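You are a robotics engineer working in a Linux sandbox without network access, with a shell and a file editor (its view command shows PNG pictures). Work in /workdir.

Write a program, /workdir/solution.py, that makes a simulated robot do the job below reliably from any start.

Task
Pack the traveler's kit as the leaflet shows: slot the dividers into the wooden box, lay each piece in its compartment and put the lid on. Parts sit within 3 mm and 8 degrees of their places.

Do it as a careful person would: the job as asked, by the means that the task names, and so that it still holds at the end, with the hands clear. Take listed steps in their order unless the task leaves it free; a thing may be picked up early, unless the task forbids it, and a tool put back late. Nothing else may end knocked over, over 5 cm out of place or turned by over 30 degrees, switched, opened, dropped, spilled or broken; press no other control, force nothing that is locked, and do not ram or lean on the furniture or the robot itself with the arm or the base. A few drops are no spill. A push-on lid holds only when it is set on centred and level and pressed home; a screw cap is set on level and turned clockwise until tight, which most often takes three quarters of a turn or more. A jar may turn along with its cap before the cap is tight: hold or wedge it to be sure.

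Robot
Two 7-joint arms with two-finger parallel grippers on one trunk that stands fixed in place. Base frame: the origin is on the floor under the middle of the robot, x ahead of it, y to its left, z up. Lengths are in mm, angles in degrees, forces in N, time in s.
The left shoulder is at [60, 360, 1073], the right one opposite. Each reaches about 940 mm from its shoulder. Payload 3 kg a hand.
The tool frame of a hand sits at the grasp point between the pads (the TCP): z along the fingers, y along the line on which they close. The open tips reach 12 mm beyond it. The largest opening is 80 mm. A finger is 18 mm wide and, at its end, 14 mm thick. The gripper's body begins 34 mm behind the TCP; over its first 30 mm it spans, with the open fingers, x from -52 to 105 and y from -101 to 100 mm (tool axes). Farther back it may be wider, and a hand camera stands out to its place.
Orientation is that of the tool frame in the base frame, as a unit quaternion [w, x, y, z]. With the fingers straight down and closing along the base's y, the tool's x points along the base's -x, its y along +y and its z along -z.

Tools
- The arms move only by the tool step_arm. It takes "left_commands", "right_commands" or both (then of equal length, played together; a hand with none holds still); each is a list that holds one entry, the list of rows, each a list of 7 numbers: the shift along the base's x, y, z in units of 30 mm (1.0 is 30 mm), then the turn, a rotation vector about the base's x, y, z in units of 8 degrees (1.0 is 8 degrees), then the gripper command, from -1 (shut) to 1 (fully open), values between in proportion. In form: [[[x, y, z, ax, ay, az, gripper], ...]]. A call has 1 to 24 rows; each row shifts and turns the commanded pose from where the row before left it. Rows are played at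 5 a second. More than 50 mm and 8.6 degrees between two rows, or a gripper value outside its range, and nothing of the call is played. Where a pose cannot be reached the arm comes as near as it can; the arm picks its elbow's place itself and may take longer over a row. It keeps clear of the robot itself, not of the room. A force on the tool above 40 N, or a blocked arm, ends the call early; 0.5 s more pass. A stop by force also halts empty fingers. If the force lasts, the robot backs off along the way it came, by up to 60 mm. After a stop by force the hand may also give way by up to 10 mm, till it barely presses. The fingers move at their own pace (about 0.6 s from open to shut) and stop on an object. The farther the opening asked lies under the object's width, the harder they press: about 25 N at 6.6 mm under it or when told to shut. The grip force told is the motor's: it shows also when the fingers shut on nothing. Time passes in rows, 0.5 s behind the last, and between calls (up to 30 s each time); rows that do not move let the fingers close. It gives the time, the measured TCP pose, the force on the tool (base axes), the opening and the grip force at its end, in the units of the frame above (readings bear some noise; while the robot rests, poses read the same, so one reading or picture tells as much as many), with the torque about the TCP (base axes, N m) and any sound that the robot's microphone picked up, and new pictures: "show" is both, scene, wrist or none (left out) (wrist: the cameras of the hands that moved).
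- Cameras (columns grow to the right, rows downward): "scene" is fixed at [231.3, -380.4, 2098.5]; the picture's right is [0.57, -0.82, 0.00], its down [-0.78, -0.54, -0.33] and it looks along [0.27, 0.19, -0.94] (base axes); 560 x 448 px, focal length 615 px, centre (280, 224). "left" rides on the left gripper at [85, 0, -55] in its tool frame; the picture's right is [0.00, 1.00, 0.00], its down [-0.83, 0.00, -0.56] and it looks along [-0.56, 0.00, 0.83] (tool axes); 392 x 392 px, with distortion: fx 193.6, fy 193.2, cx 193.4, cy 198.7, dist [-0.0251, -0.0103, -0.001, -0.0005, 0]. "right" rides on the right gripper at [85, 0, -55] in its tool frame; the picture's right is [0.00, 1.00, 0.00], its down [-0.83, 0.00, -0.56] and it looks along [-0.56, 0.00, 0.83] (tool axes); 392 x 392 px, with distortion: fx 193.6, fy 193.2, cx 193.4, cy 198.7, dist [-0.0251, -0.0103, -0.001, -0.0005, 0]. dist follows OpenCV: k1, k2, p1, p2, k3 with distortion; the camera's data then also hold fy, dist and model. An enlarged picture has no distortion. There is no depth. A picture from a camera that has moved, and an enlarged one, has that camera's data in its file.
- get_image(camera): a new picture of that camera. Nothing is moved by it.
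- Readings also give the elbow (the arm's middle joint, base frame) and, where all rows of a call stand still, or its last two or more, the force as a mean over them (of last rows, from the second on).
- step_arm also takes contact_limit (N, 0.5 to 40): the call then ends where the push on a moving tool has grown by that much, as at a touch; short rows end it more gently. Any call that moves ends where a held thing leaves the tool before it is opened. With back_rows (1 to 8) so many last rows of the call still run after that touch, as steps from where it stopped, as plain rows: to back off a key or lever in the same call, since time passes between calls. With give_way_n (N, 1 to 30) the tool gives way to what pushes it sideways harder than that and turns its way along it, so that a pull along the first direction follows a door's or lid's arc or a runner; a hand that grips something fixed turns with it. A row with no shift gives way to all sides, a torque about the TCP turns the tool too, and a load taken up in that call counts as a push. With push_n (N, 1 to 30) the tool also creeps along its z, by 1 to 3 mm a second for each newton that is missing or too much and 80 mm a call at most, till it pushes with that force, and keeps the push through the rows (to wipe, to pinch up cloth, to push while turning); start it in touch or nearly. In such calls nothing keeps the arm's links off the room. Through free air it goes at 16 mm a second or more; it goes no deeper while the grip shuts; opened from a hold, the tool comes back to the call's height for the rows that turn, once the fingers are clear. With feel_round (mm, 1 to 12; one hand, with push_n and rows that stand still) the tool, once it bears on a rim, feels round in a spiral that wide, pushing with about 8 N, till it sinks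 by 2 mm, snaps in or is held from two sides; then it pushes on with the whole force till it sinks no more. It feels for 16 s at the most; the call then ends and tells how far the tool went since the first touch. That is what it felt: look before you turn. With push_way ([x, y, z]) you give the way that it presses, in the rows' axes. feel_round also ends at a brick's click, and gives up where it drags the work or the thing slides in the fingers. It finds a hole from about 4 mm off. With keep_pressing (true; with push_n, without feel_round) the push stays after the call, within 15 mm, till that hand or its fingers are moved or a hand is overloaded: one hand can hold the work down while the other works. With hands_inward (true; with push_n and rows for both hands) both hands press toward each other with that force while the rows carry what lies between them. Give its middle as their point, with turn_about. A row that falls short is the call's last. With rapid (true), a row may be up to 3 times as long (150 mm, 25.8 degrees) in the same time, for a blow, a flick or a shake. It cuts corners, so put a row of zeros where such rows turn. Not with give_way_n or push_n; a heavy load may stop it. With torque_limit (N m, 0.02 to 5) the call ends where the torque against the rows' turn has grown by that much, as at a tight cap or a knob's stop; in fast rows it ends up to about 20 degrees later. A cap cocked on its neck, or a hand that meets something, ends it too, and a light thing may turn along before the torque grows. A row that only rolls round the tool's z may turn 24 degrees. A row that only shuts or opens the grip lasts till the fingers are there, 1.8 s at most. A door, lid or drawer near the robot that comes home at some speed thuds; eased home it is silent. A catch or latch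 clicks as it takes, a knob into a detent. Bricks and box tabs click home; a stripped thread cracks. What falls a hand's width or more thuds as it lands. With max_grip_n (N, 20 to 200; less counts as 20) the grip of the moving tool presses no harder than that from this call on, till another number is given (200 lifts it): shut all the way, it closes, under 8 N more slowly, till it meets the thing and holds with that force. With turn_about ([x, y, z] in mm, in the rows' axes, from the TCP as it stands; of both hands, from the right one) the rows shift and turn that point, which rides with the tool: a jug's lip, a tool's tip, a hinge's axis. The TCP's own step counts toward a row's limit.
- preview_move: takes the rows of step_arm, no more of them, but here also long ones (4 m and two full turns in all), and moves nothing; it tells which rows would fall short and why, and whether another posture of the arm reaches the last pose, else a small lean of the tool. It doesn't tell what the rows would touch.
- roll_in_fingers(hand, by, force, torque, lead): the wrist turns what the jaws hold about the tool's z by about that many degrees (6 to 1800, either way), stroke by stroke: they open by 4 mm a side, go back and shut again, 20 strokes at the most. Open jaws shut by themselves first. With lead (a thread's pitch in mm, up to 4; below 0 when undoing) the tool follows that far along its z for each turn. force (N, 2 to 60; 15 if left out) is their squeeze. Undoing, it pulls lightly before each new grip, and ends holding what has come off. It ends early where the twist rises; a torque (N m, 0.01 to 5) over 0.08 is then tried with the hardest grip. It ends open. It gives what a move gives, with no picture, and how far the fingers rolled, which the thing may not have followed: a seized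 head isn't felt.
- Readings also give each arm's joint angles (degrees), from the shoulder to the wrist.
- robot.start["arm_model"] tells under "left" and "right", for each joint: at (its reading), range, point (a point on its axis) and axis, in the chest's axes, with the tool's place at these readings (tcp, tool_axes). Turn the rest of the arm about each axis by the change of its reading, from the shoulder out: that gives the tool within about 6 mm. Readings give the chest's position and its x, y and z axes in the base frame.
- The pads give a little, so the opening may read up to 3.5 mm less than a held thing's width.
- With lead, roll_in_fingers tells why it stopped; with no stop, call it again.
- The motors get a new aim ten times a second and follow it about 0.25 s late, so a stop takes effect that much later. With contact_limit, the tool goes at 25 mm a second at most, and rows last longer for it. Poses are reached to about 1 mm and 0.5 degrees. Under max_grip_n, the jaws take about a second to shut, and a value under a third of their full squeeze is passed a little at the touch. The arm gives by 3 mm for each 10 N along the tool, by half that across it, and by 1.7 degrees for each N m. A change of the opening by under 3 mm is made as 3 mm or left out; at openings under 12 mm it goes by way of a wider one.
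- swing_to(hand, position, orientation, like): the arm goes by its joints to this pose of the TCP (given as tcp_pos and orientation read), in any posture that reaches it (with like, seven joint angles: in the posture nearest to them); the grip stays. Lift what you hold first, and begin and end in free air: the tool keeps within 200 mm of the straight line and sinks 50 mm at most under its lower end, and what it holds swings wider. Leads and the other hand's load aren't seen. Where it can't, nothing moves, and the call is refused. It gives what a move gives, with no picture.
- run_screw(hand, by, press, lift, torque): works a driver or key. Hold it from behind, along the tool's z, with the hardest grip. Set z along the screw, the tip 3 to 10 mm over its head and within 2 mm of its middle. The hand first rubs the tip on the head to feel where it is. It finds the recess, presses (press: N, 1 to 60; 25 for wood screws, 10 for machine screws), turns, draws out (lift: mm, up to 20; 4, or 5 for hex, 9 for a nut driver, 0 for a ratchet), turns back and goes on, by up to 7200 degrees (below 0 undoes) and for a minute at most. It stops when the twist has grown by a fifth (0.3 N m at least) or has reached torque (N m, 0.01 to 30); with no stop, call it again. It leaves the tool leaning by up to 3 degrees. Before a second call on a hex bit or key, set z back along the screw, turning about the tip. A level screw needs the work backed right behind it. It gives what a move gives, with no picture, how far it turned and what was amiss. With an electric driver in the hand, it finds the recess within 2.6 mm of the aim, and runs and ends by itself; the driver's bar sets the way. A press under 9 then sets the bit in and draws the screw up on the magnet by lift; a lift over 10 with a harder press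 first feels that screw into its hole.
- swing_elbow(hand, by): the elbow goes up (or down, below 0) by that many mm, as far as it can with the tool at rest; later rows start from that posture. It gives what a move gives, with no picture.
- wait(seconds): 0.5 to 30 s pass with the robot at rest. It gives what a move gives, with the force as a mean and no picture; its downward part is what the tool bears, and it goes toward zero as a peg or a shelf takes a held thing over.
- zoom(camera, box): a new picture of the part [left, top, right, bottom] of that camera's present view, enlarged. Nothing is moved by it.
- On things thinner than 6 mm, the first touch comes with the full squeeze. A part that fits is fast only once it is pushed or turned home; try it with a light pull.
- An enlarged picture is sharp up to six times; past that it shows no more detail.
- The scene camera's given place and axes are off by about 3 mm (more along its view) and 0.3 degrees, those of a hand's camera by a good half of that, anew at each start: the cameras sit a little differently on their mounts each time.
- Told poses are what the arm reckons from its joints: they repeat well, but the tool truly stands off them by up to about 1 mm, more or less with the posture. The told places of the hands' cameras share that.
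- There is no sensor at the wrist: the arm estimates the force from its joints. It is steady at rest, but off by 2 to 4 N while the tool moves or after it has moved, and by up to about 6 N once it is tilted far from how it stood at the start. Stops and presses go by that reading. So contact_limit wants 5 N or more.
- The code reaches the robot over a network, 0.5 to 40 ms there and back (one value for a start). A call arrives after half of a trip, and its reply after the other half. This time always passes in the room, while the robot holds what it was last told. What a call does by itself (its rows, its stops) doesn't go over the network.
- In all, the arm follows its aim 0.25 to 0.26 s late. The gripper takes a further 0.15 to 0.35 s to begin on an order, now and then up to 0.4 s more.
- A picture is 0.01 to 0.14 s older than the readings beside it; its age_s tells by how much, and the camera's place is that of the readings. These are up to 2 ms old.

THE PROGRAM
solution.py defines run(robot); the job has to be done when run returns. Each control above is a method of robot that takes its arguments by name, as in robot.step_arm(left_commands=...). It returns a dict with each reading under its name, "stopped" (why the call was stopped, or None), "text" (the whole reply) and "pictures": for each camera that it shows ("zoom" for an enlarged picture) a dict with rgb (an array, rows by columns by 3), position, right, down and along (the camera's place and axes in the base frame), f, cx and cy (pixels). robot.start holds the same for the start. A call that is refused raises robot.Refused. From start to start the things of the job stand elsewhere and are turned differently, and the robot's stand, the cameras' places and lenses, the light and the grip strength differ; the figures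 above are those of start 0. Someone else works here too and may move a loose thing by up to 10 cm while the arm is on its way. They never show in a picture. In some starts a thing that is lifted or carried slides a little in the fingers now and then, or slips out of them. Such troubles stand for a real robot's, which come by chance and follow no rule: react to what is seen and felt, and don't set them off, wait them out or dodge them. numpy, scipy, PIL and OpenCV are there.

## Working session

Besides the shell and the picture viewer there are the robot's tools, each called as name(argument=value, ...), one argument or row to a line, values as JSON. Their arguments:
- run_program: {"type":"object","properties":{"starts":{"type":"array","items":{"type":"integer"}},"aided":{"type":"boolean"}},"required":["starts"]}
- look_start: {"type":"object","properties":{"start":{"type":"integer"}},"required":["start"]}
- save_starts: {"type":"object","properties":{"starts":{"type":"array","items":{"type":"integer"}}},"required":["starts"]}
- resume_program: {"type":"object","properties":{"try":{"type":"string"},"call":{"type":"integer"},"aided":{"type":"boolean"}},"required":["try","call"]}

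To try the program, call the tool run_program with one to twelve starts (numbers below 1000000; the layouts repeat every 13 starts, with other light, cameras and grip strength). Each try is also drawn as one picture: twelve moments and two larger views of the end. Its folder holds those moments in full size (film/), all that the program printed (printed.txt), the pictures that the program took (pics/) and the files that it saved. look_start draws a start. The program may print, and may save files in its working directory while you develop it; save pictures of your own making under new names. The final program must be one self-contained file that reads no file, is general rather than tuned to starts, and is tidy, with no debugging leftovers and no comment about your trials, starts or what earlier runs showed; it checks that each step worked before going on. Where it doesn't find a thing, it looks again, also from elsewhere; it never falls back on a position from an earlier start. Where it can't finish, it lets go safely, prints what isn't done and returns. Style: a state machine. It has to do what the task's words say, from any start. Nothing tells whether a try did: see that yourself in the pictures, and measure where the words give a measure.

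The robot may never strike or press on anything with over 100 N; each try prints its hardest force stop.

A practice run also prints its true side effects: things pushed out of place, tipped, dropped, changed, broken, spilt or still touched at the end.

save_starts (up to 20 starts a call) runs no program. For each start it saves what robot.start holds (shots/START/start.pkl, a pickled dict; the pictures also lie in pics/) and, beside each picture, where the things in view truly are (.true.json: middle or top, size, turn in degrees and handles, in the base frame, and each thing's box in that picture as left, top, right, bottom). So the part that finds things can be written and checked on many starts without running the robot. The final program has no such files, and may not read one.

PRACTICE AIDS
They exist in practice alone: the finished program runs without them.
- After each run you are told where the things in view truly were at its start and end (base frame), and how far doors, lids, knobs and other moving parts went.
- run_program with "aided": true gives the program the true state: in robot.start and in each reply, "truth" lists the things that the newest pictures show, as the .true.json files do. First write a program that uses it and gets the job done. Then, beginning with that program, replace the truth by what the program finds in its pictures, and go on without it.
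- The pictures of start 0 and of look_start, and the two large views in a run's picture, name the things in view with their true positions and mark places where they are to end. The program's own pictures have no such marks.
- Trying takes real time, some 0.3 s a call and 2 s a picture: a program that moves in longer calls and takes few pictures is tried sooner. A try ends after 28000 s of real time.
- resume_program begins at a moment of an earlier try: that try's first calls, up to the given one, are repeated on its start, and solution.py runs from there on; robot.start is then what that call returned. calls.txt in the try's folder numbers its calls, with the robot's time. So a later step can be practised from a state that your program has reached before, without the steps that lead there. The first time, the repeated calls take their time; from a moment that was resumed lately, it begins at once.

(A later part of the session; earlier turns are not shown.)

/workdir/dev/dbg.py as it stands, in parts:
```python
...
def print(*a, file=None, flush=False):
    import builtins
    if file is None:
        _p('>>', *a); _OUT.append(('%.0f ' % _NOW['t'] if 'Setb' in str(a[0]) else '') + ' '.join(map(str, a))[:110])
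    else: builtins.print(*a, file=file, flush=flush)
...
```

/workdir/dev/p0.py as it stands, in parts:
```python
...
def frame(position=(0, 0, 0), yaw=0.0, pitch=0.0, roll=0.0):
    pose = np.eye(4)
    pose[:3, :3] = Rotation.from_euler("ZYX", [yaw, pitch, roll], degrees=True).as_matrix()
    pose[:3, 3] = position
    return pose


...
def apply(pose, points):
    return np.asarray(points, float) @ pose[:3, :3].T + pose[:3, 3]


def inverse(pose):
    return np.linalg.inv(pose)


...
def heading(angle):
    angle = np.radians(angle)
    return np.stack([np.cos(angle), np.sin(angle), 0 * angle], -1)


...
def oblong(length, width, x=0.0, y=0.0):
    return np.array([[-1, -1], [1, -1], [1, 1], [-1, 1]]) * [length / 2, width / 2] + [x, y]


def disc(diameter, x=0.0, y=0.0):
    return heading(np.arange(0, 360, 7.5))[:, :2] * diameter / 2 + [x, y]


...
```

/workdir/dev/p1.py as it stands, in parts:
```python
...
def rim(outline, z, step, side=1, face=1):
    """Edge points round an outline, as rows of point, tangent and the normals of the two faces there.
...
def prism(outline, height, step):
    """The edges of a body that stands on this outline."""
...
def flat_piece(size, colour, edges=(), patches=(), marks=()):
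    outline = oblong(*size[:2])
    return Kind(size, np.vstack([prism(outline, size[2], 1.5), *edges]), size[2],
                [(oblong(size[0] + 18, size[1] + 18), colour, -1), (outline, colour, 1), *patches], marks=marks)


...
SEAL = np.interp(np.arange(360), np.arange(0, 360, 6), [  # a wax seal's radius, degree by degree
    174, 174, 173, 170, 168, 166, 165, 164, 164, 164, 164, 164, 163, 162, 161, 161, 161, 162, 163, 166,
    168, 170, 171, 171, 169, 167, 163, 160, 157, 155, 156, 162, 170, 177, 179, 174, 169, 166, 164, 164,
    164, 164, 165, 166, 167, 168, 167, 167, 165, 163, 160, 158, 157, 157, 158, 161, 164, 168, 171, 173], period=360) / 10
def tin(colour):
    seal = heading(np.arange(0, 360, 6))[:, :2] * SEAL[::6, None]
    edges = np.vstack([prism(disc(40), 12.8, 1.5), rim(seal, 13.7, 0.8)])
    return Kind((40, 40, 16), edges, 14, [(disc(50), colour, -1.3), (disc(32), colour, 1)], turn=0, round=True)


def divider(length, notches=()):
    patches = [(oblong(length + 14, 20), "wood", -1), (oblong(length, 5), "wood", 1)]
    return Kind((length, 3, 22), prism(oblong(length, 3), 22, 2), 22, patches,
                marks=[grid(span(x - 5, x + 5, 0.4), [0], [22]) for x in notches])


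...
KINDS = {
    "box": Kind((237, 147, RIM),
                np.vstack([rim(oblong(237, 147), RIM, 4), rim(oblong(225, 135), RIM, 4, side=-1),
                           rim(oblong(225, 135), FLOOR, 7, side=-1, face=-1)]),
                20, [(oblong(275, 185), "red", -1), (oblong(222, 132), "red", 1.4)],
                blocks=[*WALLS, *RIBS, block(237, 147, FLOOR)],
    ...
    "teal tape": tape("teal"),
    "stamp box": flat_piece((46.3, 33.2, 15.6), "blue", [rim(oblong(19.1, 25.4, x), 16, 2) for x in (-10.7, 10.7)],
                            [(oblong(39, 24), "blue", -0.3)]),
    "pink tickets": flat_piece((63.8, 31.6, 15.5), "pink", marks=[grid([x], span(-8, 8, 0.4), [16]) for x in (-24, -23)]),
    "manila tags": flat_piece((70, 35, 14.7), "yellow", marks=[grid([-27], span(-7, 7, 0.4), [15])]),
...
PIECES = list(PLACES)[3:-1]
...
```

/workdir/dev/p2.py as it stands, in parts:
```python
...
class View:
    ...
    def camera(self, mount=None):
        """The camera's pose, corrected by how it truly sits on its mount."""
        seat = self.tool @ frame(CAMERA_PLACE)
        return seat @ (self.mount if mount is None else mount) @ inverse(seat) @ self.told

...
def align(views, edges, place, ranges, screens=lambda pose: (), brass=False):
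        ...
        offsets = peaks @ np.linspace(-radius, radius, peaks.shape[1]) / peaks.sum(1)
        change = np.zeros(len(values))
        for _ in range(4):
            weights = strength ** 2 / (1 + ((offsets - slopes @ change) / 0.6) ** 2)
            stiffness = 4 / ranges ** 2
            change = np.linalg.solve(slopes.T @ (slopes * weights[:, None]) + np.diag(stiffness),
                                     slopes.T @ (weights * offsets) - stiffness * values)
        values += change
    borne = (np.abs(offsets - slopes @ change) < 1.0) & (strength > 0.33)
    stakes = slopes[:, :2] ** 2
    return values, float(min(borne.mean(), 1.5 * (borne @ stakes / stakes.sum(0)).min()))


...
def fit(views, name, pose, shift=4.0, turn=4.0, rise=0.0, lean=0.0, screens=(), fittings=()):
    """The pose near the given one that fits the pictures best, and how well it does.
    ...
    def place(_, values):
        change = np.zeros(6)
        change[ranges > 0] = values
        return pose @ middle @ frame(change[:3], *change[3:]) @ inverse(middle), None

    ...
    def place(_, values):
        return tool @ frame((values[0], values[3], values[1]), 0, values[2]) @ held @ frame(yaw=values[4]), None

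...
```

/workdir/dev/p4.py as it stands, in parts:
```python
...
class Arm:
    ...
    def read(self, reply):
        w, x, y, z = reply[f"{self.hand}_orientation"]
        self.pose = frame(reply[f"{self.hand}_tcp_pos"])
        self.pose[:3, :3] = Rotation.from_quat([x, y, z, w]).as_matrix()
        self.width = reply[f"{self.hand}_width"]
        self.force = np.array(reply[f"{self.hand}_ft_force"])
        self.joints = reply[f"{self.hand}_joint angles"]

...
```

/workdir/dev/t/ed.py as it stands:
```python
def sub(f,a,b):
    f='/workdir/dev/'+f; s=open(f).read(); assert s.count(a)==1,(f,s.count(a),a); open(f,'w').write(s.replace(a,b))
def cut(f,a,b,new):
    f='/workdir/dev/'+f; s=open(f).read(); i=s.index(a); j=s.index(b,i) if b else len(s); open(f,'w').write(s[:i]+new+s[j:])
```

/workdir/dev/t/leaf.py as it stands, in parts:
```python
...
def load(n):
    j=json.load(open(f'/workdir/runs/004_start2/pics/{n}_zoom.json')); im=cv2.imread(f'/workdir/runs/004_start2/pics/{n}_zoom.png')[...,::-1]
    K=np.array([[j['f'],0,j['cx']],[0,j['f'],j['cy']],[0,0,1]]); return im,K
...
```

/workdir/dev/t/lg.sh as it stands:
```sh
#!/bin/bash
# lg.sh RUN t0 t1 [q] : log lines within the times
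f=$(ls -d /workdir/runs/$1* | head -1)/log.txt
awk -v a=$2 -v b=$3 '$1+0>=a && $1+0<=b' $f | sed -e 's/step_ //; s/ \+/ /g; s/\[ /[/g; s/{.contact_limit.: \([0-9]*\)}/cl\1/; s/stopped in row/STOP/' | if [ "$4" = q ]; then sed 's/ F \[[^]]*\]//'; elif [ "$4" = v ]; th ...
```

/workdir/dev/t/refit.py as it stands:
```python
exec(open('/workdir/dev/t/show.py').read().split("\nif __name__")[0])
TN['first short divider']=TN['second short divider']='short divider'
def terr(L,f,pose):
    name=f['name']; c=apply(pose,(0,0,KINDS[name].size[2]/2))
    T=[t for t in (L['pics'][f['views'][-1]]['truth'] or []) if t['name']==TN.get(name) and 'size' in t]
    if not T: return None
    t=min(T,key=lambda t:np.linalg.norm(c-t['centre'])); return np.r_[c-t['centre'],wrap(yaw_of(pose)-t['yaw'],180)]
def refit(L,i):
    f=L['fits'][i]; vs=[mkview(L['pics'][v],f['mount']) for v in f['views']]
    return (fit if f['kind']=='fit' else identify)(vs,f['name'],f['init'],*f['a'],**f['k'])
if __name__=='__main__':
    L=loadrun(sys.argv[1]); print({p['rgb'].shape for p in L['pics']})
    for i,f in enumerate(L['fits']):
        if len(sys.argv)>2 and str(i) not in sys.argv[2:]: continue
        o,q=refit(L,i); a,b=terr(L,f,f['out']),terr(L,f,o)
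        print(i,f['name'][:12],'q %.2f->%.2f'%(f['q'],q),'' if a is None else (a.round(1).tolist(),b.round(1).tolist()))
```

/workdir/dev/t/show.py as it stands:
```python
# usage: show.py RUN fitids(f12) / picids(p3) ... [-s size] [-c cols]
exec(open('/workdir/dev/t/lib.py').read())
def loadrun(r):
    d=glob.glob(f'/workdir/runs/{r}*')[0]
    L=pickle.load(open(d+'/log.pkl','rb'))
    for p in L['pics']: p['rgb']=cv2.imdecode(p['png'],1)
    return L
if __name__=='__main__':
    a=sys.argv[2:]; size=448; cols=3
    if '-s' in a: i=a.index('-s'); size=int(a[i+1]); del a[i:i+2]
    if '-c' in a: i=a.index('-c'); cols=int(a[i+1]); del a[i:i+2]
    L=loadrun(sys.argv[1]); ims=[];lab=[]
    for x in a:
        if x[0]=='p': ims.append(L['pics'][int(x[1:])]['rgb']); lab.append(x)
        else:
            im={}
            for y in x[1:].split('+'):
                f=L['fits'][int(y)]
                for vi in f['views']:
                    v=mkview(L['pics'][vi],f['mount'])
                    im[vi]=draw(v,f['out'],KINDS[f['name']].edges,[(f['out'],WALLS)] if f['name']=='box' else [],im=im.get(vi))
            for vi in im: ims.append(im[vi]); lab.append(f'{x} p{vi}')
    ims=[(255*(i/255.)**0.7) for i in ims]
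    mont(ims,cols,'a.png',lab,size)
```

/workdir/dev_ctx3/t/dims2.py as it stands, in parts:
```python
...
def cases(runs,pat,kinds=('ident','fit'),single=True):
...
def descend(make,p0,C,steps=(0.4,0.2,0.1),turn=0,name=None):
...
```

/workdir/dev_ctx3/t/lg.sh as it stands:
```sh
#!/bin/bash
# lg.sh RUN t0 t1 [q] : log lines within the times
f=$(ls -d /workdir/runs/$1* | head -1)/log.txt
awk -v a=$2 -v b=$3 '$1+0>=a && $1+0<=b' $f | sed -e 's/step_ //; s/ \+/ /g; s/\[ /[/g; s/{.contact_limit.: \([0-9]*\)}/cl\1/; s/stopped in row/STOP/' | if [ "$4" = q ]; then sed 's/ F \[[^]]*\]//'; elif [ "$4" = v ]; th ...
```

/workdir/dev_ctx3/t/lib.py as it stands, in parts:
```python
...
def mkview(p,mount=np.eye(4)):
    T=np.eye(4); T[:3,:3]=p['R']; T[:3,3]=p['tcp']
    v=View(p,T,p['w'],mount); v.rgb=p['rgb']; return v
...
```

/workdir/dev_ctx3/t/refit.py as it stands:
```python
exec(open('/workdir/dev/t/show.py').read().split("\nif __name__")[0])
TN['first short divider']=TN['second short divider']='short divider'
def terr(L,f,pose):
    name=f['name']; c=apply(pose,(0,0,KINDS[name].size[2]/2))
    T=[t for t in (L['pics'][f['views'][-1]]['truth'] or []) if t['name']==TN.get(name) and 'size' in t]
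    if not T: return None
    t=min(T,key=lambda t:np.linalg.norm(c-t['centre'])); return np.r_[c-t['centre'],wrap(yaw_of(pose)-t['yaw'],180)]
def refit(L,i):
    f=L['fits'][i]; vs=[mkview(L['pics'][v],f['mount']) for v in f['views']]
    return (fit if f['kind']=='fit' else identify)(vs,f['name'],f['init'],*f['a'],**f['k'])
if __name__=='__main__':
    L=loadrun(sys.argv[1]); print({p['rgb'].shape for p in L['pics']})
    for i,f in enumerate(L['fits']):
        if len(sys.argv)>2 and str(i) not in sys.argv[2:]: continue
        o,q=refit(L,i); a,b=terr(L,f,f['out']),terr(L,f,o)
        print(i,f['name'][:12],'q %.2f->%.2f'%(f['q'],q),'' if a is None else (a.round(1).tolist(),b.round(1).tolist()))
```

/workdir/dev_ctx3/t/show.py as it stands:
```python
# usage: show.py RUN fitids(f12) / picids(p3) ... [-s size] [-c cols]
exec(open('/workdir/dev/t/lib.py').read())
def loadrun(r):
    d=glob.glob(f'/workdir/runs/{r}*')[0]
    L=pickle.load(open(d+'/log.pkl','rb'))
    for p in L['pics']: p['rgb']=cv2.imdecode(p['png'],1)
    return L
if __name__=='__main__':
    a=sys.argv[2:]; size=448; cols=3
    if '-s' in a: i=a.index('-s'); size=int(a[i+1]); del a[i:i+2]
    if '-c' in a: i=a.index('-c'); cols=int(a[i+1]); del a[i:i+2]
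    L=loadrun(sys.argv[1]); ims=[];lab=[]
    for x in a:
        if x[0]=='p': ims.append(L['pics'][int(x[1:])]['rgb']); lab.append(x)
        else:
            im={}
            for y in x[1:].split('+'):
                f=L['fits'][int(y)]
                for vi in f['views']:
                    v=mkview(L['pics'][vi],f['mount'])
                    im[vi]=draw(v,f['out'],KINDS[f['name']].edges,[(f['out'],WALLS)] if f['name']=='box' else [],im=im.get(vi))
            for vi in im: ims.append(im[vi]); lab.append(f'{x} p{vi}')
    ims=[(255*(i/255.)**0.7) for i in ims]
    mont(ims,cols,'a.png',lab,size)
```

View /workdir/view/a.png

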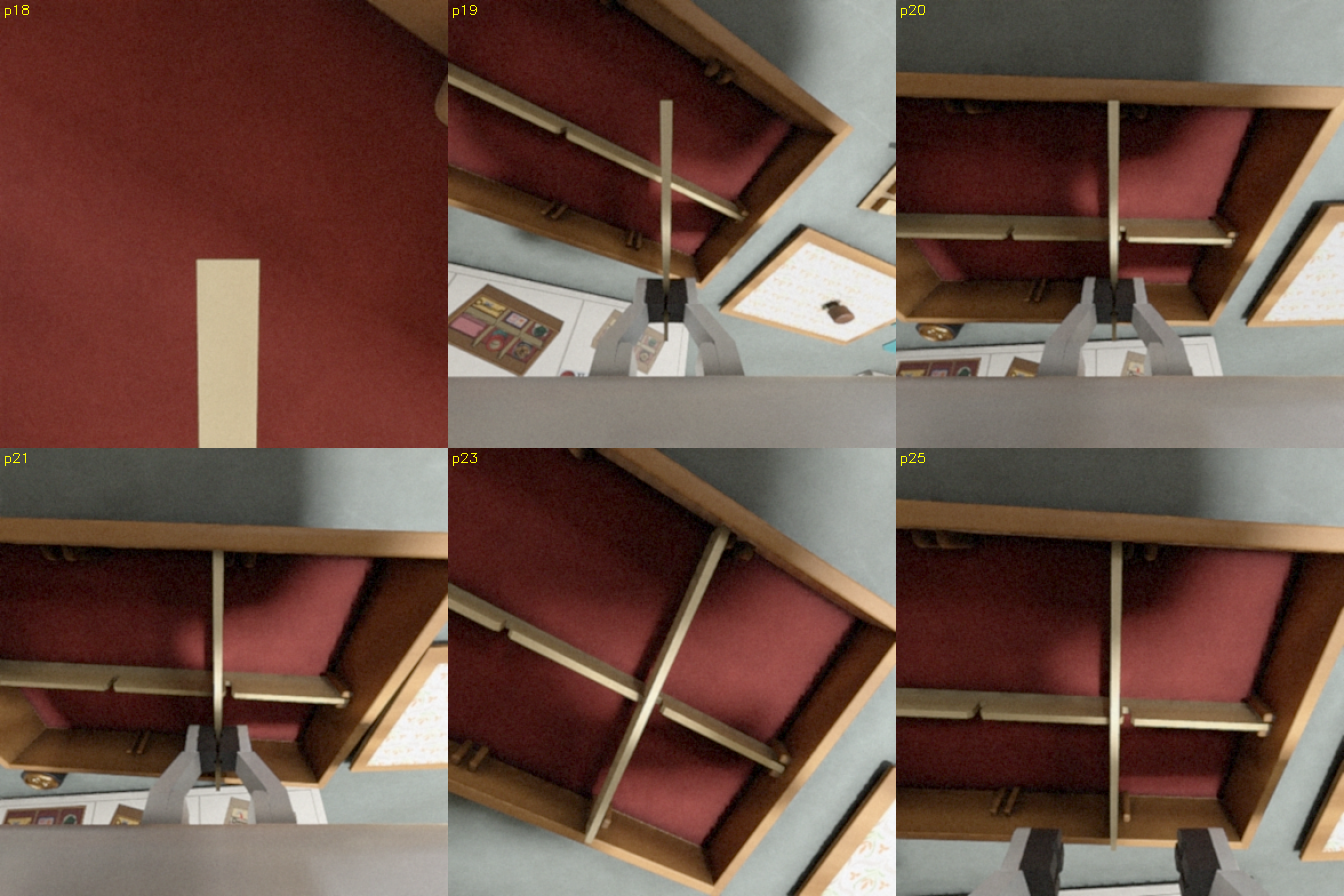

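```bash
cd /workdir && python3 - <<'EOF'
import pickle
L=pickle.load(open('/workdir/runs/019_start5/log.pkl','rb'))
for i in range(16,26):
    p=L['pics'][i]
    print(i,p['t'],p['tcp'],[(t['name'][:5],t['centre'],t['yaw'],t['tilt'],t['foot_top_z']) for t in p['truth'] if 'size' in t and (t['name']=='keepsake box' or t['name']=='short divider' and t['centre'][1]<50)])
EOF
W=150 dev/t/lg.sh 019_start5 100 120
```

```text
16 101.3 [618.4 118.1 827.8] [('keeps', [750.0, -150.0, 760.0], -93.0, 0, [740.0, 780.0])]
17 122.8 [791.1 -88.9 831.1] [('keeps', [750.0, -150.0, 760.0], -93.0, 0, [740.0, 780.0]), ('short', [773.0, -97.0, 817.0], -156.0, 0, [806.0, 828.0])]
18 122.8 [791.1 -88.9 831.1] [('keeps', [750.0, -150.0, 760.0], -93.0, 0, [740.0, 780.0]), ('short', [773.0, -97.0, 817.0], -156.0, 0, [806.0, 828.0])]
19 122.8 [791.1 -88.9 831.1] [('keeps', [750.0, -150.0, 760.0], -93.0, 0, [740.0, 780.0]), ('short', [773.0, -97.0, 817.0], -156.0, 0, [806.0, 828.0])]
20 129.2 [ 771.6 -106.8  797.5] [('keeps', [750.0, -145.0, 760.0], -94.0, 0, [740.0, 780.0]), ('short', [753.0, -106.0, 779.0], 178.0, 4, [763.0, 795.0])]
21 134.3 [ 773.2 -102.1  798.5] [('keeps', [751.0, -139.0, 766.0], -96.0, 3, [740.0, 791.0]), ('short', [754.0, -100.0, 780.0], 176.0, 6, [762.0, 797.0])]
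22 145.3 [781.6 -90.8 910.2] [('keeps', [751.0, -139.0, 760.0], -96.0, 0, [740.0, 780.0]), ('short', [755.0, -99.0, 770.0], 176.0, 7, [751.0, 789.0])]
23 145.3 [781.6 -90.8 910.2] [('keeps', [751.0, -139.0, 760.0], -96.0, 0, [740.0, 780.0]), ('short', [755.0, -99.0, 770.0], 176.0, 7, [751.0, 789.0])]
24 146.3 [780.6 -88.1 910.3] [('keeps', [751.0, -139.0, 760.0], -96.0, 0, [740.0, 780.0]), ('short', [755.0, -99.0, 770.0], 176.0, 7, [751.0, 789.0])]
25 148.9 [775.3 -99.3 829.1] [('keeps', [751.0, -139.0, 760.0], -96.0, 0, [740.0, 780.0]), ('short', [755.0, -99.0, 770.0], 176.0, 7, [751.0, 789.0])]
 100.2 #72 swing r n0 [617.6, 118.1, 909.5] yaw 101.9 lean 0.2 w 39.7 F [0.3, -0.2, -0.6] 
 101.3 #73 r n3 [618.4, 118.1, 827.8] yaw 101.9 lean 0.1 w 39.7 F [-1.7, -0.7, 0.9] 
 101.3 fit24 first short divider v[16] q0.97 [621.8 99.9 744. ] 101.9/0.0 moved [-0. 0.2 0. ] -0.0 err [0.8 -0.1 0. ] 179.9 tilt 0
 102.6 #75 r n3 [618.3, 118.7, 785.0] yaw 101.9 lean 0.2 w 15.8 F [0.0, -0.6, 0.4] 
 104.3 #76 r n6 [617.5, 118.8, 766.9] yaw 101.9 lean 0.2 w 15.8 F [0.2, -0.5, 0.5] cl10 
 105.4 #77 r n1 [617.5, 118.7, 766.9] yaw 101.9 lean 0.2 w 2.2 F [0.2, -0.5, 0.8] 
 106.8 #78 r n4 [617.7, 118.7, 782.3] yaw 101.9 lean 0.2 w 2.2 F [0.5, -1.4, -1.6] 
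 106.8 STATE level first short divider
 107.9 #79 r n3 [618.1, 118.4, 830.7] yaw 101.9 lean 0.2 w 2.2 F [0.3, -1.0, -2.6] 
 110.6 #80 r n11 [695.7, -85.6, 831.0] yaw 46.7 lean 0.3 w 2.2 F [-0.2, -1.6, -0.7] 
 111.6 #81 swing r n0 [695.5, -85.9, 831.1] yaw 46.6 lean 0.2 w 2.2 F [-0.8, -1.3, -1.1] 
 114.2 #82 r n10 [764.7, -267.2, 831.3] yaw -2.3 lean 0.4 w 2.2 F [-0.6, 0.4, -1.0] 
 115.3 #83 swing r n0 [764.9, -267.0, 831.1] yaw -2.7 lean 0.3 w 2.2 F [-0.3, -1.5, -0.7] 
 118.2 #84 r n13 [765.9, -266.4, 804.8] yaw -2.7 lean 0.3 w 2.2 F [0.8, -0.3, 0.0] cl12 STOP 12 (right hand): the force on the tool changed by as much
 119.5 #85 r n5 [765.4, -266.5, 804.8] yaw -2.7 lean 0.3 w 2.2 F [0.7, -2.5, 0.4] cl12 STOP 4 (right hand): the force on the tool changed by as much a
 119.5 STATE slot first short divider
```

```bash
cd /workdir && cat > dev/t/near.py <<'EOF'
exec(open('/workdir/dev/t/refit.py').read().split("\nif __name__")[0])
for d in sorted(glob.glob('/workdir/runs/01[89]*')):
    L=loadrun(d.split('/')[-1]); o=[]
    for i,f in enumerate(L['fits']):
        if f['kind']=='held' and 'divider' in f['name']:
            l=KINDS[f['name']].size[0]; end=np.array([np.sign(f['held'][0,0])*l/2,0,22])
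            dz=(apply(f['out'],end)-apply(f['init'],end))[2]
            e=terr(L,f,f['init']); T=[t for t in L['pics'][f['views'][0]]['truth'] if 'divider' in t['name'] and t['centre'][2]>790]
            o.append('%d:%.1f/%.1f'%(f['views'][0],dz,f['q'])+(' T%.0f,%d |'%(-e[2],T[0]['tilt']) if T and len(o)%2 else ''))
    print(d[-10:],*o)
EOF
python3 dev/t/near.py
```

```text
018_start1 12:1.3/1.0 13:1.1/1.0 T-1,0 | 20:1.3/1.0 21:1.2/1.0 T-0,0 | 28:1.5/1.0 29:1.7/1.0 T0,0 |
018_start9 12:3.1/1.0 13:2.5/1.0 T0,0 | 20:3.0/1.0 21:2.4/1.0 T0,0 | 28:2.6/1.0 29:2.2/1.0 T-0,0 |
019_start0 12:2.0/1.0 13:1.7/1.0 T0,0 | 20:-2.9/1.0 21:-3.4/1.0 T-3,2 | 28:1.6/1.0 29:1.8/1.0 T1,0 |
019_start3 12:1.3/1.0 13:0.9/1.0 T0,0 | 20:1.3/1.0 21:1.1/1.0 T0,1 | 28:1.2/1.0 29:0.9/0.0 T-1,0 | 37:1.7/1.0 38:1.6/1.0 T0,0 |
019_start5 9:1.7/1.0 10:1.5/1.0 T-0,0 | 17:1.7/1.0 18:1.3/1.0 T-0,0 |
019_start6 12:0.7/1.0 13:0.8/1.0 T0,0 | 20:-3.7/1.0 21:-3.9/1.0 T-3,2 | 28:0.4/1.0 29:0.5/1.0 T-1,0 |
019_start7 18:-0.1/1.0 19:0.7/1.0 T0,1 | 26:0.1/1.0 27:1.0/1.0 T1,0 | 34:0.2/1.0 35:1.0/1.0 T0,0 |
019_start8 12:1.2/1.0 13:0.4/0.0 T-1,0 | 17:1.2/1.0 18:1.0/1.0 T-1,0 | 25:0.8/1.0 26:0.8/1.0 T-0,0 | 33:1.6/0.9 34:1.5/1.0 T0,1 |
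```

```bash
cd /workdir && W=200 dev/t/lg.sh 019_start6 195 240 q | tail -22; echo; W=260 dev/t/lg.sh 019_start6 300 324 q | tail -14
```

```text
 223.9 #151 r n3 [798.0, -141.1, 910.3] yaw 0.2 lean 0.4 w 79.9 q [21, 52, -8, 63, 6, 66, 14, -262] 
 225.1 #152 r n3 [796.2, -136.6, 911.0] yaw 16.9 lean 0.2 w 79.9 q [20, 51, -5, 64, 4, 65, -2, -265] 
 225.1 fit40 box v[32] q0.84 [780.6 -117.9 740.2] -89.8/0.0 moved [0.5 -0.3 0.2] 0.0 err [1.6 -0.9 0.2] 0.2 tilt 0
 225.1 fit41 second short divider v[33] q0.87 [780.7 -141.8 745.2] 0.0/0.0 moved [-0. 0.1 0. ] -0.1 err [0.7 -0.8 0.2] -180.0 tilt 0
 225.1 off second short divider [-0. 0.1 0. ] -0.1 lean 0.0
 225.1 STATE choose second short divider
 227.2 #155 r n7 [809.6, -355.5, 910.6] yaw -6.2 lean 0.3 w 79.9 q [7, 47, -10, 73, 8, 61, 2, -339] 
 228.4 #156 r n3 [825.0, -422.2, 909.7] yaw -6.1 lean 0.3 w 79.9 q [2, 51, -10, 65, 9, 65, -2, -366] 
 229.2 #157 r n1 [825.0, -422.0, 881.2] yaw -6.1 lean 0.3 w 79.9 q [2, 53, -10, 65, 9, 62, -2, -366] 
 229.2 ident42 bee tin v[34] q0.72 [878.1 -448.7 740. ] -18.0/0.0 moved [-2. 1. 0.] -18.0 err [1.1 -0.7 0. ] 0.0 tilt 0
 229.2 STATE plan_packing bee tin
 229.2 STATE plan_clearing bee tin
 229.2 STATE drag bee tin
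 231.8 #159 r n3 [809.8, -356.5, 881.6] yaw -6.3 lean 0.1 w 14.1 q [7, 49, -9, 73, 8, 59, 3, -339] 
 232.9 #160 r n3 [809.6, -356.5, 881.8] yaw -3.2 lean 15.3 w 14.1 q [10, 42, -11, 91, 10, 33, -2, -328] 
 234.5 #161 r n4 [883.3, -449.4, 881.9] yaw -3.2 lean 14.9 w 14.1 q [0, 59, -10, 60, 10, 47, -8, -377] 
 235.8 #162 r n4 [883.4, -449.2, 782.7] yaw -3.1 lean 15.0 w 14.1 q [-2, 70, -8, 54, 11, 42, -7, -380] 
 238.3 #163 r n10 [883.5, -448.7, 758.6] yaw -3.2 lean 15.0 w 14.1 q [-2, 74, -8, 51, 11, 41, -7, -382] cl5 
 238.3 SETBACK the fingertips did not meet the bee tin
 238.3 >> Setback: the fingertips did not meet the bee tin.
 238.3 STATE recover bee tin
 239.0 #164 r n1 [883.4, -448.8, 758.3] yaw -3.1 lean 15.0 w 14.1 q [-2, 74, -8, 51, 11, 41, -7, -382] 

 314.1 #208 r n1 [942.3, -405.8, 757.6] yaw 164.0 lean 42.0 w 38.5 q [-2, 87, -5, 38, -22, 16, -146, -376] 
 315.4 #209 r n4 [942.3, -405.7, 773.2] yaw 164.0 lean 42.0 w 38.5 q [-2, 82, -5, 43, -22, 15, -145, -375] 
 315.4 STATE stage bee tin
 316.6 #210 r n3 [942.5, -405.6, 830.9] yaw 164.0 lean 41.9 w 38.5 q [-1, 72, -4, 54, -24, 14, -144, -374] 
 318.7 #211 r n8 [809.5, -356.7, 831.4] yaw 164.0 lean 42.0 w 38.5 q [22, 51, -28, 102, -25, -9, -127, -287] 
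 319.5 #212 swing r n0 [809.8, -356.3, 831.4] yaw 164.0 lean 42.0 w 38.5 q [22, 51, -28, 102, -25, -9, -127, -287] 
 320.4 #213 r n2 [809.8, -355.2, 830.8] yaw 176.3 lean 42.0 w 38.5 q [9, 49, -16, 100, -36, -13, -135, -337] 
 322.1 #214 r n5 [835.2, -432.3, 832.3] yaw 176.1 lean 42.0 w 38.5 q [-10, 52, -1, 92, -43, -8, -142, -414] STOP 5 (right hand): the arm was blocked (forearm on something outside); the commanded pose is now the measured one 
 322.1 SETBACK the right arm was stopped: STOP 5 (right hand): the arm was blocked (forearm on something outside); the commanded pose is now the measured one
 322.1 >> Setback: the right arm was stopped: STOP 5 (right hand): the arm was blocked (forearm on something outside); the commanded pose is now the measured one.
 322.1 STATE recover bee tin
 323.3 #215 r n3 [834.3, -432.6, 830.7] yaw 176.1 lean 41.9 w 38.5 q [-10, 52, -2, 92, -43, -8, -141, -414] 
 324.0 #216 r n1 [834.3, -432.6, 830.7] yaw 176.1 lean 41.9 w 38.5 q [-10, 52, -2, 92, -43, -8, -141, -414] 
 324.0 STATE put_back bee tin
```

```bash
cd /workdir && W=160 dev/t/lg.sh 019_start7 372 447 v | grep -v "box v\[.*,.*\]" | cut -c1-150; echo; grep -h "stamp box v\|SETB" runs/019_start6/log.txt | cut -c1-150; grep "stamp box v" runs/019_start7/log.txt | head -3 | cut -c1-150
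```

```text
 375.6 fit77 box v[61] q0.86 [765. -124.8 740. ] -74.1/0.0 moved [-0.2 0.2 -0. ] -0.0 err [-0. 1.2 -0. ] -0.1 tilt 0
 375.6 fit78 teal tape v[62] q0.93 [795.3 -105.3 745. ] -74.1/0.0 moved [0. 0. 0.] 0.0 err [0.3 1.7 0.5] 163.9 tilt 0
 375.6 off teal tape [0. 0. 0.] 0.0 lean 0.0
 375.6 STATE choose teal tape
 377.0 sign stamp box 0.214
 377.0 ident79 stamp box v[63] q0.39 [663.4 -150.7 740. ] 17.8/0.0 moved [0.2 0.5 0. ] 0.4 err [-0.6 1.3 -0.2] -0.2 tilt 0
 377.0 SETBACK the stamp box is not where it was
 377.0 >> Setback: the stamp box is not where it was.
 377.0 STATE recover stamp box
 378.6 STATE survey stamp box
 388.8 fit81 lid v[64, 65, 66] q0.90 [791.1 139.6 740. ] 97.0/0.0 moved [1.5 -1.3 0. ] 1.0 err [-0.9 1.6 -10.5] 180.0 tilt 0
 388.8 fit82 divider rest v[64, 65, 66] q0.76 [608.4 138.4 740. ] 84.5/0.0 moved [2.4 -0.2 0. ] 0.5 
 388.8 fit83 pink tickets v[64, 65, 66] q0.94 [615.2 -362.7 740. ] 22.9/0.0 moved [-1. -0.4 0. ] 0.4 err [0.2 1.3 -0.2] -0.1 tilt 0
 388.8 fit85 red tape v[64, 65, 66] q0.72 [933.7 -455.4 740. ] 0.0/0.0 moved [3.7 0.6 0. ] 0.0 err [0.7 2.6 0.5] 34.0 tilt 0
 388.8 fit86 manila tags v[64, 65, 66] q0.94 [720. -383.4 740. ] 12.9/0.0 moved [1.6 -1.8 0. ] -2.1 err [0. 1.6 0.4] 179.9 tilt 0
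 388.8 fit87 key rest v[64, 65, 66] q0.77 [596.6 -64.2 740. ] 114.4/0.0 moved [1.4 -1.2 0. ] 1.9 
 388.8 STATE choose stamp box
 400.1 sign stamp box 0.213
 400.1 ident88 stamp box v[67] q0.41 [663.6 -150.7 740. ] 17.8/0.0 moved [0.5 0.4 0. ] 0.3 err [-0.4 1.3 -0.2] -0.2 tilt 0
 400.1 STATE plan_packing stamp box
 400.1 STATE fetch stamp box
 411.5 fit89 stamp box v[68] q0.53 [663.7 -150.7 740. ] 17.8/0.0 moved [0.1 -0. 0. ] 0.0 err [-0.3 1.3 -0.2] -0.2 tilt 0
 416.3 SETBACK the fingers found no stamp box
 416.3 >> Setback: the fingers found no stamp box.
 416.3 STATE recover stamp box
 419.8 STATE survey stamp box
 435.0 fit91 lid v[69, 70, 71] q0.94 [791.2 139.4 740. ] 97.1/0.0 moved [1.3 -1.4 0. ] 1.1 err [-0.8 1.4 -10.5] -179.9 tilt 0
 435.0 fit92 divider rest v[69, 70, 71] q0.75 [608.3 138.2 740. ] 84.6/0.0 moved [2.2 -0.1 0. ] 0.6 
 435.0 fit93 pink tickets v[69, 70, 71] q0.94 [615.4 -362.8 740. ] 22.9/0.0 moved [-0.8 -0.5 0. ] 0.4 err [0.4 1.2 -0.2] -0.1 tilt 0
 435.0 fit95 red tape v[69, 70, 71] q0.72 [933.5 -455.6 740. ] 0.0/0.0 moved [3.5 0.4 0. ] 0.0 err [0.5 2.4 0.5] 34.0 tilt 0
 435.0 fit96 manila tags v[69, 70, 71] q0.93 [720.2 -383.4 740. ] 12.9/0.0 moved [-0.2 -1.4 0. ] -2.1 err [0.2 1.6 0.4] 179.9 tilt 0
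 435.0 fit97 key rest v[69, 70, 71] q0.79 [596.3 -64.5 740. ] 114.5/0.0 moved [1.3 -0.8 0. ] 2.0 
 435.0 STATE choose stamp box
 446.4 sign stamp box 0.21
 446.4 ident98 stamp box v[72] q0.34 [596.6 -188.2 740. ] 13.8/0.0 moved [0.4 0.4 0. ] 0.2 err [-0.4 0.8 -0.2] -0.2 tilt 0
 446.4 SETBACK the stamp box is not where it was
 446.4 >> Setback: the stamp box is not where it was.
 446.4 STATE recover stamp box

  35.5   fit7 stamp box v[0, 1, 2] q0.74 [590.  -70.7 740. ] 89.8/0.0 moved [-0.7  0.   0. ] -0.2 err [ 1.  -0.7 -0.2] -0.2 tilt 0
 238.3 SETBACK the fingertips did not meet the bee tin
 256.2   fit47 stamp box v[35, 36, 37] q0.77 [589.9 -70.5 740. ] 89.8/0.0 moved [-0.5  0.1  0. ] -0.2 err [ 0.9 -0.5 -0.2] -0.2 tilt 0
 322.1 SETBACK the right arm was stopped: stopped in row 5 (right hand): the arm was blocked (forearm on something outside); the commanded pose is now
 353.6   fit63 stamp box v[43, 44, 45] q0.76 [590.  -70.9 740. ] 89.8/0.0 moved [ 1.1 -0.   0. ] -0.2 err [ 1.  -0.9 -0.2] -0.2 tilt 0
 424.4 SETBACK the right arm was stopped: stopped in row 5 (right hand): the arm was blocked (forearm on something outside); the commanded pose is now
 455.3   fit79 stamp box v[51, 52, 53] q0.75 [590.  -70.6 740. ] 89.8/0.0 moved [-0.6 -0.   0. ] -0.2 err [ 1.  -0.6 -0.2] -0.2 tilt 0
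 531.6 SETBACK the right arm was stopped: stopped in row 5 (right hand): the arm was blocked; the commanded pose is now the measured one
 563.3   fit95 stamp box v[59, 60, 61] q0.75 [590.  -70.7 740. ] 89.8/0.0 moved [-0.7 -0.   0. ] -0.2 err [ 1.  -0.7 -0.2] -0.2 tilt 0
 621.9 SETBACK the bee tin is not where it was
 641.8   fit111 stamp box v[67, 68, 69] q0.75 [590.3 -70.8 740. ] 89.8/0.0 moved [ 1.2 -0.3  0. ] -0.2 err [ 1.3 -0.8 -0.2] -0.2 tilt 0
 891.0   ident147 stamp box v[99] q0.58 [590.2 -70.4 740. ] 89.6/0.0 moved [0.4 0.2 0. ] -0.2 err [ 1.2 -0.4 -0.2] -0.4 tilt 0
 895.7   fit148 stamp box v[100] q0.37 [589.9 -69.8 740. ] 89.5/0.0 moved [0.6 0.3 0. ] -0.2 err [ 0.9  0.2 -0.2] -0.5 tilt 0
 895.7 SETBACK the stamp box is not where it was
 908.6   fit153 stamp box v[101, 102, 103] q0.75 [590.1 -70.7 740. ] 89.8/0.0 moved [-0.7 -0.1  0. ] -0.2 err [ 1.1 -0.7 -0.2] -0.2 tilt 0
 960.6   ident160 stamp box v[107] q0.58 [590.  -70.1 740. ] 89.7/0.0 moved [0.6 0.1 0. ] -0.1 err [ 1.  -0.1 -0.2] -0.3 tilt 0
 965.4   fit161 stamp box v[108] q0.39 [589.7 -69.8 740. ] 89.6/0.0 moved [0.3 0.3 0. ] -0.1 err [ 0.7  0.2 -0.2] -0.4 tilt 0
 965.4 SETBACK the stamp box is not where it was
  36.1   fit7 stamp box v[0, 1, 2] q0.70 [ 663.3 -150.9  740. ] 17.6/0.0 moved [-0.9 -0.7  0. ] 2.6 err [-0.7  1.1 -0.2] -0.4 tilt 0
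 105.1   fit24 stamp box v[12, 13, 14] q0.74 [ 663.3 -151.2  740. ] 17.4/0.0 moved [1.5 0.4 0. ] 2.4 err [-0.7  0.8 -0.2] -0.6 tilt 0
 377.0   ident79 stamp box v[63] q0.39 [ 663.4 -150.7  740. ] 17.8/0.0 moved [0.2 0.5 0. ] 0.4 err [-0.6  1.3 -0.2] -0.2 tilt 0
```

```bash
cd /workdir && python3 dev/t/show.py 019_start7 f79 f89 f98 -s 500 -c 3 && cp view/a.png view/b.png && python3 dev/t/show.py 019_start6 f147 f148 -s 500 -c 3 && python3 -c "
import cv2,numpy as np
a=cv2.imread('/workdir/view/b.png');b=cv2.imread('/workdir/view/a.png')
cv2.imwrite('/workdir/view/a.png',np.vstack([a,b]))"
```

```text
(no output)
```

View /workdir/view/a.png

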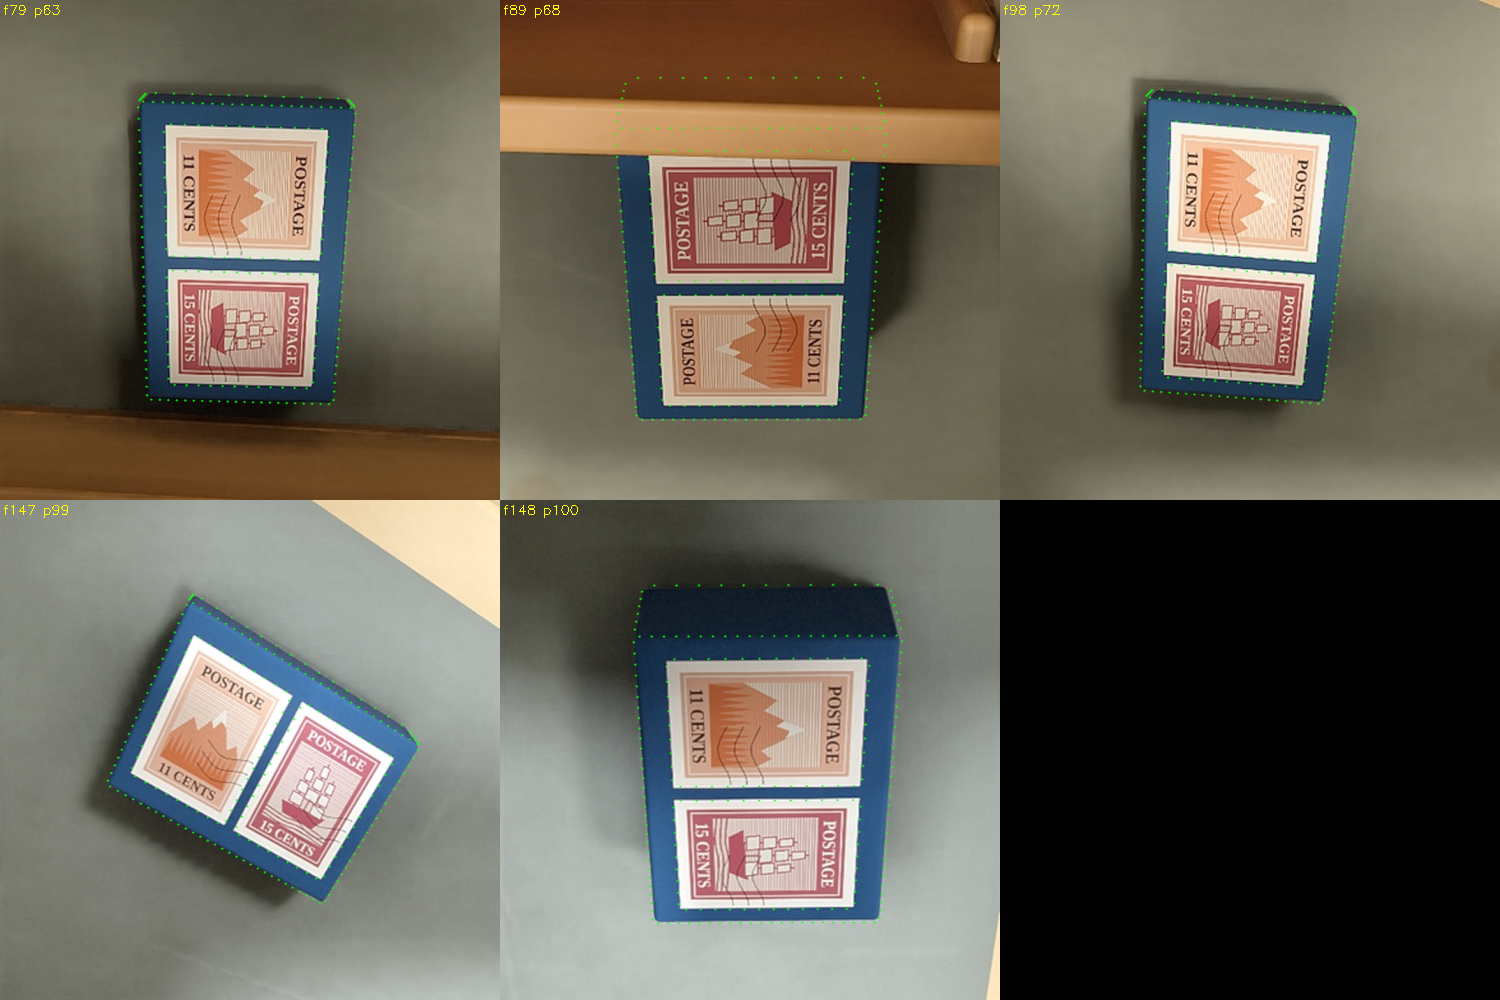

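```bash
cd /workdir && cat > dev/t/qs.py <<'EOF'
exec(open('/workdir/dev/t/refit.py').read().split("\nif __name__")[0])
from multiprocessing import Pool
def one(d):
    cv2.setNumThreads(1)
    L=loadrun(d.split('/')[-1]); o=[]; rng=np.random.default_rng(0)
    for i,f in enumerate(L['fits']):
        if f['kind'] in('fit','ident') and f['name'] in PIECES and len(f['views'])==1 and f['name']!='key':
            e=terr(L,f,f['out'])
            if e is None or np.abs(e[:3]).max()>3: continue
            v=mkview(L['pics'][f['views'][0]],f['mount']); sc=v.focal/np.linalg.norm(v.camera()[:3,3]-f['out'][:3,3])
            scr=f['k'].get('screens',()) if f['kind']=='fit' else f['a'][1]
            turn=4*bool(KINDS[f['name']].turn)
            p,q=fit([v],f['name'],f['out']@frame((2,-2,0),turn/2),5,turn,screens=scr)
            qw=fit([v],f['name'],f['out']@frame((*(heading(rng.uniform(0,360))[:2]*rng.uniform(12,25)),0),0),5,turn,screens=scr)[1]
            o.append((f['name'],sc,q,qw,np.linalg.norm((inverse(p)@f['out'])[:2,3]),d[-10:],i))
    return o
if __name__=='__main__':
    R=sum(Pool(8).map(one,sorted(glob.glob('/workdir/runs/'+sys.argv[1]))),[])
    for n in PIECES[:-1]:
        A=np.array([r[1:5] for r in R if r[0]==n]); s=n[:6]
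        for a,b in ((0,3.5),(3.5,4.5),(4.5,5.5),(5.5,20)):
            B=A[(A[:,0]>a)&(A[:,0]<=b)]
            s+=' | %2d %.2f/%.2f w%.2f'%(len(B),B[:,1].min(),np.median(B[:,1]),B[:,2].max()) if len(B) else ' |'+' '*19
        print(s,'dmax %.1f'%A[:,3].max())
    print([(r[0][:4],round(r[2],2),r[5],r[6]) for r in sorted(R,key=lambda r:r[2])[:8]])
EOF
nproc; export OMP_NUM_THREADS=1 OPENBLAS_NUM_THREADS=1; time python3 dev/t/qs.py '01[89]*'
```

```text
2
bee ti |  5 0.79/0.80 w0.32 |  4 0.68/0.70 w0.23 | 20 0.55/0.68 w0.47 | 21 0.39/0.60 w0.32 dmax 0.2
tree t |                    |  1 0.69/0.69 w0.19 | 19 0.69/0.75 w0.44 |  7 0.50/0.62 w0.32 dmax 0.1
teal t |  1 0.98/0.98 w0.06 |  1 0.78/0.78 w0.04 |  7 0.82/0.91 w0.14 | 19 0.61/0.96 w0.31 dmax 0.2
stamp  |  7 0.48/0.53 w0.61 | 21 0.34/0.51 w0.53 | 10 0.35/0.53 w0.49 |                    dmax 0.3
pink t | 13 0.55/0.92 w0.57 |  6 0.48/0.83 w0.51 |                    |                    dmax 0.2
manila | 29 0.68/0.95 w0.69 |  5 0.94/0.96 w0.25 |                    |                    dmax 0.3
red ta |                    |                    |  6 0.80/0.91 w0.25 | 16 0.84/0.96 w0.38 dmax 0.1
[('stam', 0.34, '019_start7', 98), ('stam', 0.34, '019_start7', 116), ('stam', 0.35, '019_start6', 161), ('stam', 0.35, '019_start7', 125), ('stam', 0.36, '019_start7', 107), ('stam', 0.39, '019_start6', 148), ('stam', 0.39, '019_start7', 79), ('bee ', 0.39, '019_start6', 106)]
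real	0m12.809s
user	0m23.424s
sys	0m0.964s
```

```bash
cd /workdir && cat > dev/t/dims4.py <<'EOF'
exec(open('/workdir/dev/t/dims2.py').read().split("\nif __name__")[0])
R=[d.split('/')[-1] for d in sorted(glob.glob('/workdir/runs/01[89]*'))]
def cs(pat,n=14):
    C=cases(R,pat); return C[::max(len(C)//n,1)]
w=sys.argv[1]
if w=='a':
    seal=heading(np.arange(0,360,6))[:,:2]
    descend(lambda d,h,db,b,ds,hs: np.vstack([rim(disc(d),h,1.5),rim(disc(db),b,3,face=-1),rim(seal*(SEAL[::6,None]+ds),hs,0.8)]),[40,12.8,40,0,0,13.7],cs('tin',20),turn=3)
    descend(lambda l,w,h: prism(oblong(l,w),h,1.5),[63.8,31.6,15.5],cs('pink',16),turn=2)
else:
    descend(lambda l,w,h,a,b,x,hs: np.vstack([prism(oblong(l,w),h,1.5),*[rim(oblong(a,b,s*x),hs,2) for s in (-1,1)]]),[46,33,16,19.3,25.4,10.7,16],cs('stamp',18),steps=(.4,.2,.1,.2,.1),turn=2)
EOF
export OMP_NUM_THREADS=1 OPENBLAS_NUM_THREADS=1; (python3 dev/t/dims4.py a > /tmp/a.txt &  python3 dev/t/dims4.py b > /tmp/b.txt; wait); cat /tmp/a.txt /tmp/b.txt
```

```text
start 0.689 26
0.4 [39.6 12.4 40.  -0.8  0.  13.7] 0.749
0.2 [39.6 12.4 40.  -0.8  0.  13.7] 0.749
0.1 [39.6 12.4 40.  -0.8  0.  13.7] 0.749
start 0.904 19
0.4 [63.4 31.6 16.3] 0.95
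0.2 [63.4 31.6 16.3] 0.95
0.1 [63.5 31.6 16.4] 0.955
start 0.891 19
0.4 [46.  33.  16.  19.3 25.4 10.7 16. ] 0.891
0.2 [46.  33.  15.8 19.1 25.2 10.5 16. ] 0.971
0.1 [46.  33.  15.7 19.1 25.1 10.6 16. ] 0.981
0.2 [46.  33.  15.7 19.1 25.1 10.6 16. ] 0.981
0.1 [46.  33.  15.7 19.1 25.1 10.6 16. ] 0.981
```

```bash
cd /workdir && python3 - <<'EOF'
exec(open('/workdir/dev/t/ed.py').read())
sub('p1.py','flat_piece((46.3, 33.2, 15.6), "blue", [rim(oblong(19.1, 25.4, x), 16, 2) for x in (-10.7, 10.7)],','flat_piece((46, 33, 15.7), "blue", [rim(oblong(19.1, 25.1, x), 16, 2) for x in (-10.6, 10.6)],')
sub('p1.py','(63.8, 31.6, 15.5)','(63.6, 31.6, 16)')
sub('p1.py','prism(disc(40), 12.8, 1.5)','prism(disc(39.7), 12.5, 1.5)')
sub('p1.py','prism(oblong(length, 3), 22, 2)','prism(oblong(length, 3), 22, 1.5)')
sub('p2.py','''    borne = (np.abs(offsets - slopes @ change) < 1.0) & (strength > 0.33)
''','''    scale = views[0].focal / np.linalg.norm((views[0].camera() - place(views[0], values)[0])[:3, 3])
    borne = (np.abs(offsets - slopes @ change) < np.clip(0.3 * scale, 1, 1.5)) & (strength > 0.33)
''')
EOF
export OMP_NUM_THREADS=1 OPENBLAS_NUM_THREADS=1; python3 dev/t/qs.py '01[89]*'; grep -h "SETBACK the \(manila tags is\|bee tin is\|fingers met\)" -B3 runs/019_start[68]/log.txt | sed 's/ \+/ /g; s/ q \[[^]]*\]//' | cut -c1-170
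```

```text
bee ti |  5 0.79/0.80 w0.34 |  4 0.75/0.82 w0.28 | 20 0.76/0.85 w0.71 | 21 0.67/0.79 w0.49 dmax 0.6
tree t |                    |  1 0.81/0.81 w0.25 | 19 0.79/0.89 w0.66 |  7 0.59/0.65 w0.41 dmax 0.2
teal t |  1 0.98/0.98 w0.06 |  1 0.81/0.81 w0.07 |  7 0.95/0.99 w0.23 | 19 0.94/0.99 w0.47 dmax 0.2
stamp  |  7 0.92/0.93 w0.60 | 21 0.79/0.97 w0.70 | 10 0.98/1.00 w0.77 |                    dmax 0.3
pink t | 13 0.50/0.97 w0.57 |  6 0.75/0.99 w0.54 |                    |                    dmax 0.4
manila | 29 0.68/0.95 w0.69 |  5 0.96/0.97 w0.25 |                    |                    dmax 0.3
red ta |                    |                    |  6 0.89/0.94 w0.35 | 16 0.93/0.99 w0.55 dmax 0.1
[('pink', 0.5, '019_start8', 102), ('tree', 0.59, '019_start8', 78), ('tree', 0.63, '019_start3', 75), ('tree', 0.65, '019_start0', 52), ('tree', 0.65, '019_start6', 132), ('bee ', 0.67, '019_start3', 66), ('bee ', 0.67, '019_start7', 57), ('mani', 0.68, '019_start3', 112)]
 620.3 #377 swing r n0 [942.0, -406.3, 970.4] yaw 173.9 lean 41.9 w 49.6 F [-0.4, 1.4, 0.7] 
 621.9 #378 step_ r n5 [942.1, -406.4, 831.3] yaw 173.9 lean 41.9 w 49.6 F [-0.8, 0.9, 0.0] 
 621.9 fit106 bee tin v[66] q0.39 [ 945.4 -405.2 740. ] -26.0/0.0 moved [-0.6 1.3 0. ] -0.0 err [ 1.4 -0.2 0. ] 1.0 tilt 0
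 621.9 SETBACK the bee tin is not where it was
--
 292.9 #209 step_ r n4 [709.5, -459.1, 777.2] yaw -110.6 lean 0.0 w 49.8 F [0.2, -0.1, -0.8] 
 294.6 #210 step_ r n6 [710.3, -459.7, 768.2] yaw -110.6 lean 0.2 w 49.8 F [-0.2, -0.6, 1.5] {'contact_limit': 10} stopped in row 6 (right hand): the force on the tool ch
 295.8 #211 step_ r n3 [709.9, -459.0, 767.1] yaw -110.7 lean 0.2 w 49.8 F [0.5, -0.6, 0.2] {'contact_limit': 10} stopped in row 3 (right hand): the force on the tool cha
 295.8 SETBACK the fingers met something on their way down to the bee tin
--
 555.9 #413 step_ r n2 [824.6, -401.8, 879.6] yaw -3.0 lean 0.1 w 56.3 F [0.6, -0.1, 0.4] 
 555.9 sign manila tags 0.008
 555.9 ident111 manila tags v[86] q0.21 [ 788.2 -399.8 740. ] 126.9/0.0 moved [-4. -6.8 0. ] 7.8 err [3.2 1.2 0.4] -41.1 tilt 0
 555.9 SETBACK the manila tags is not where it was
```

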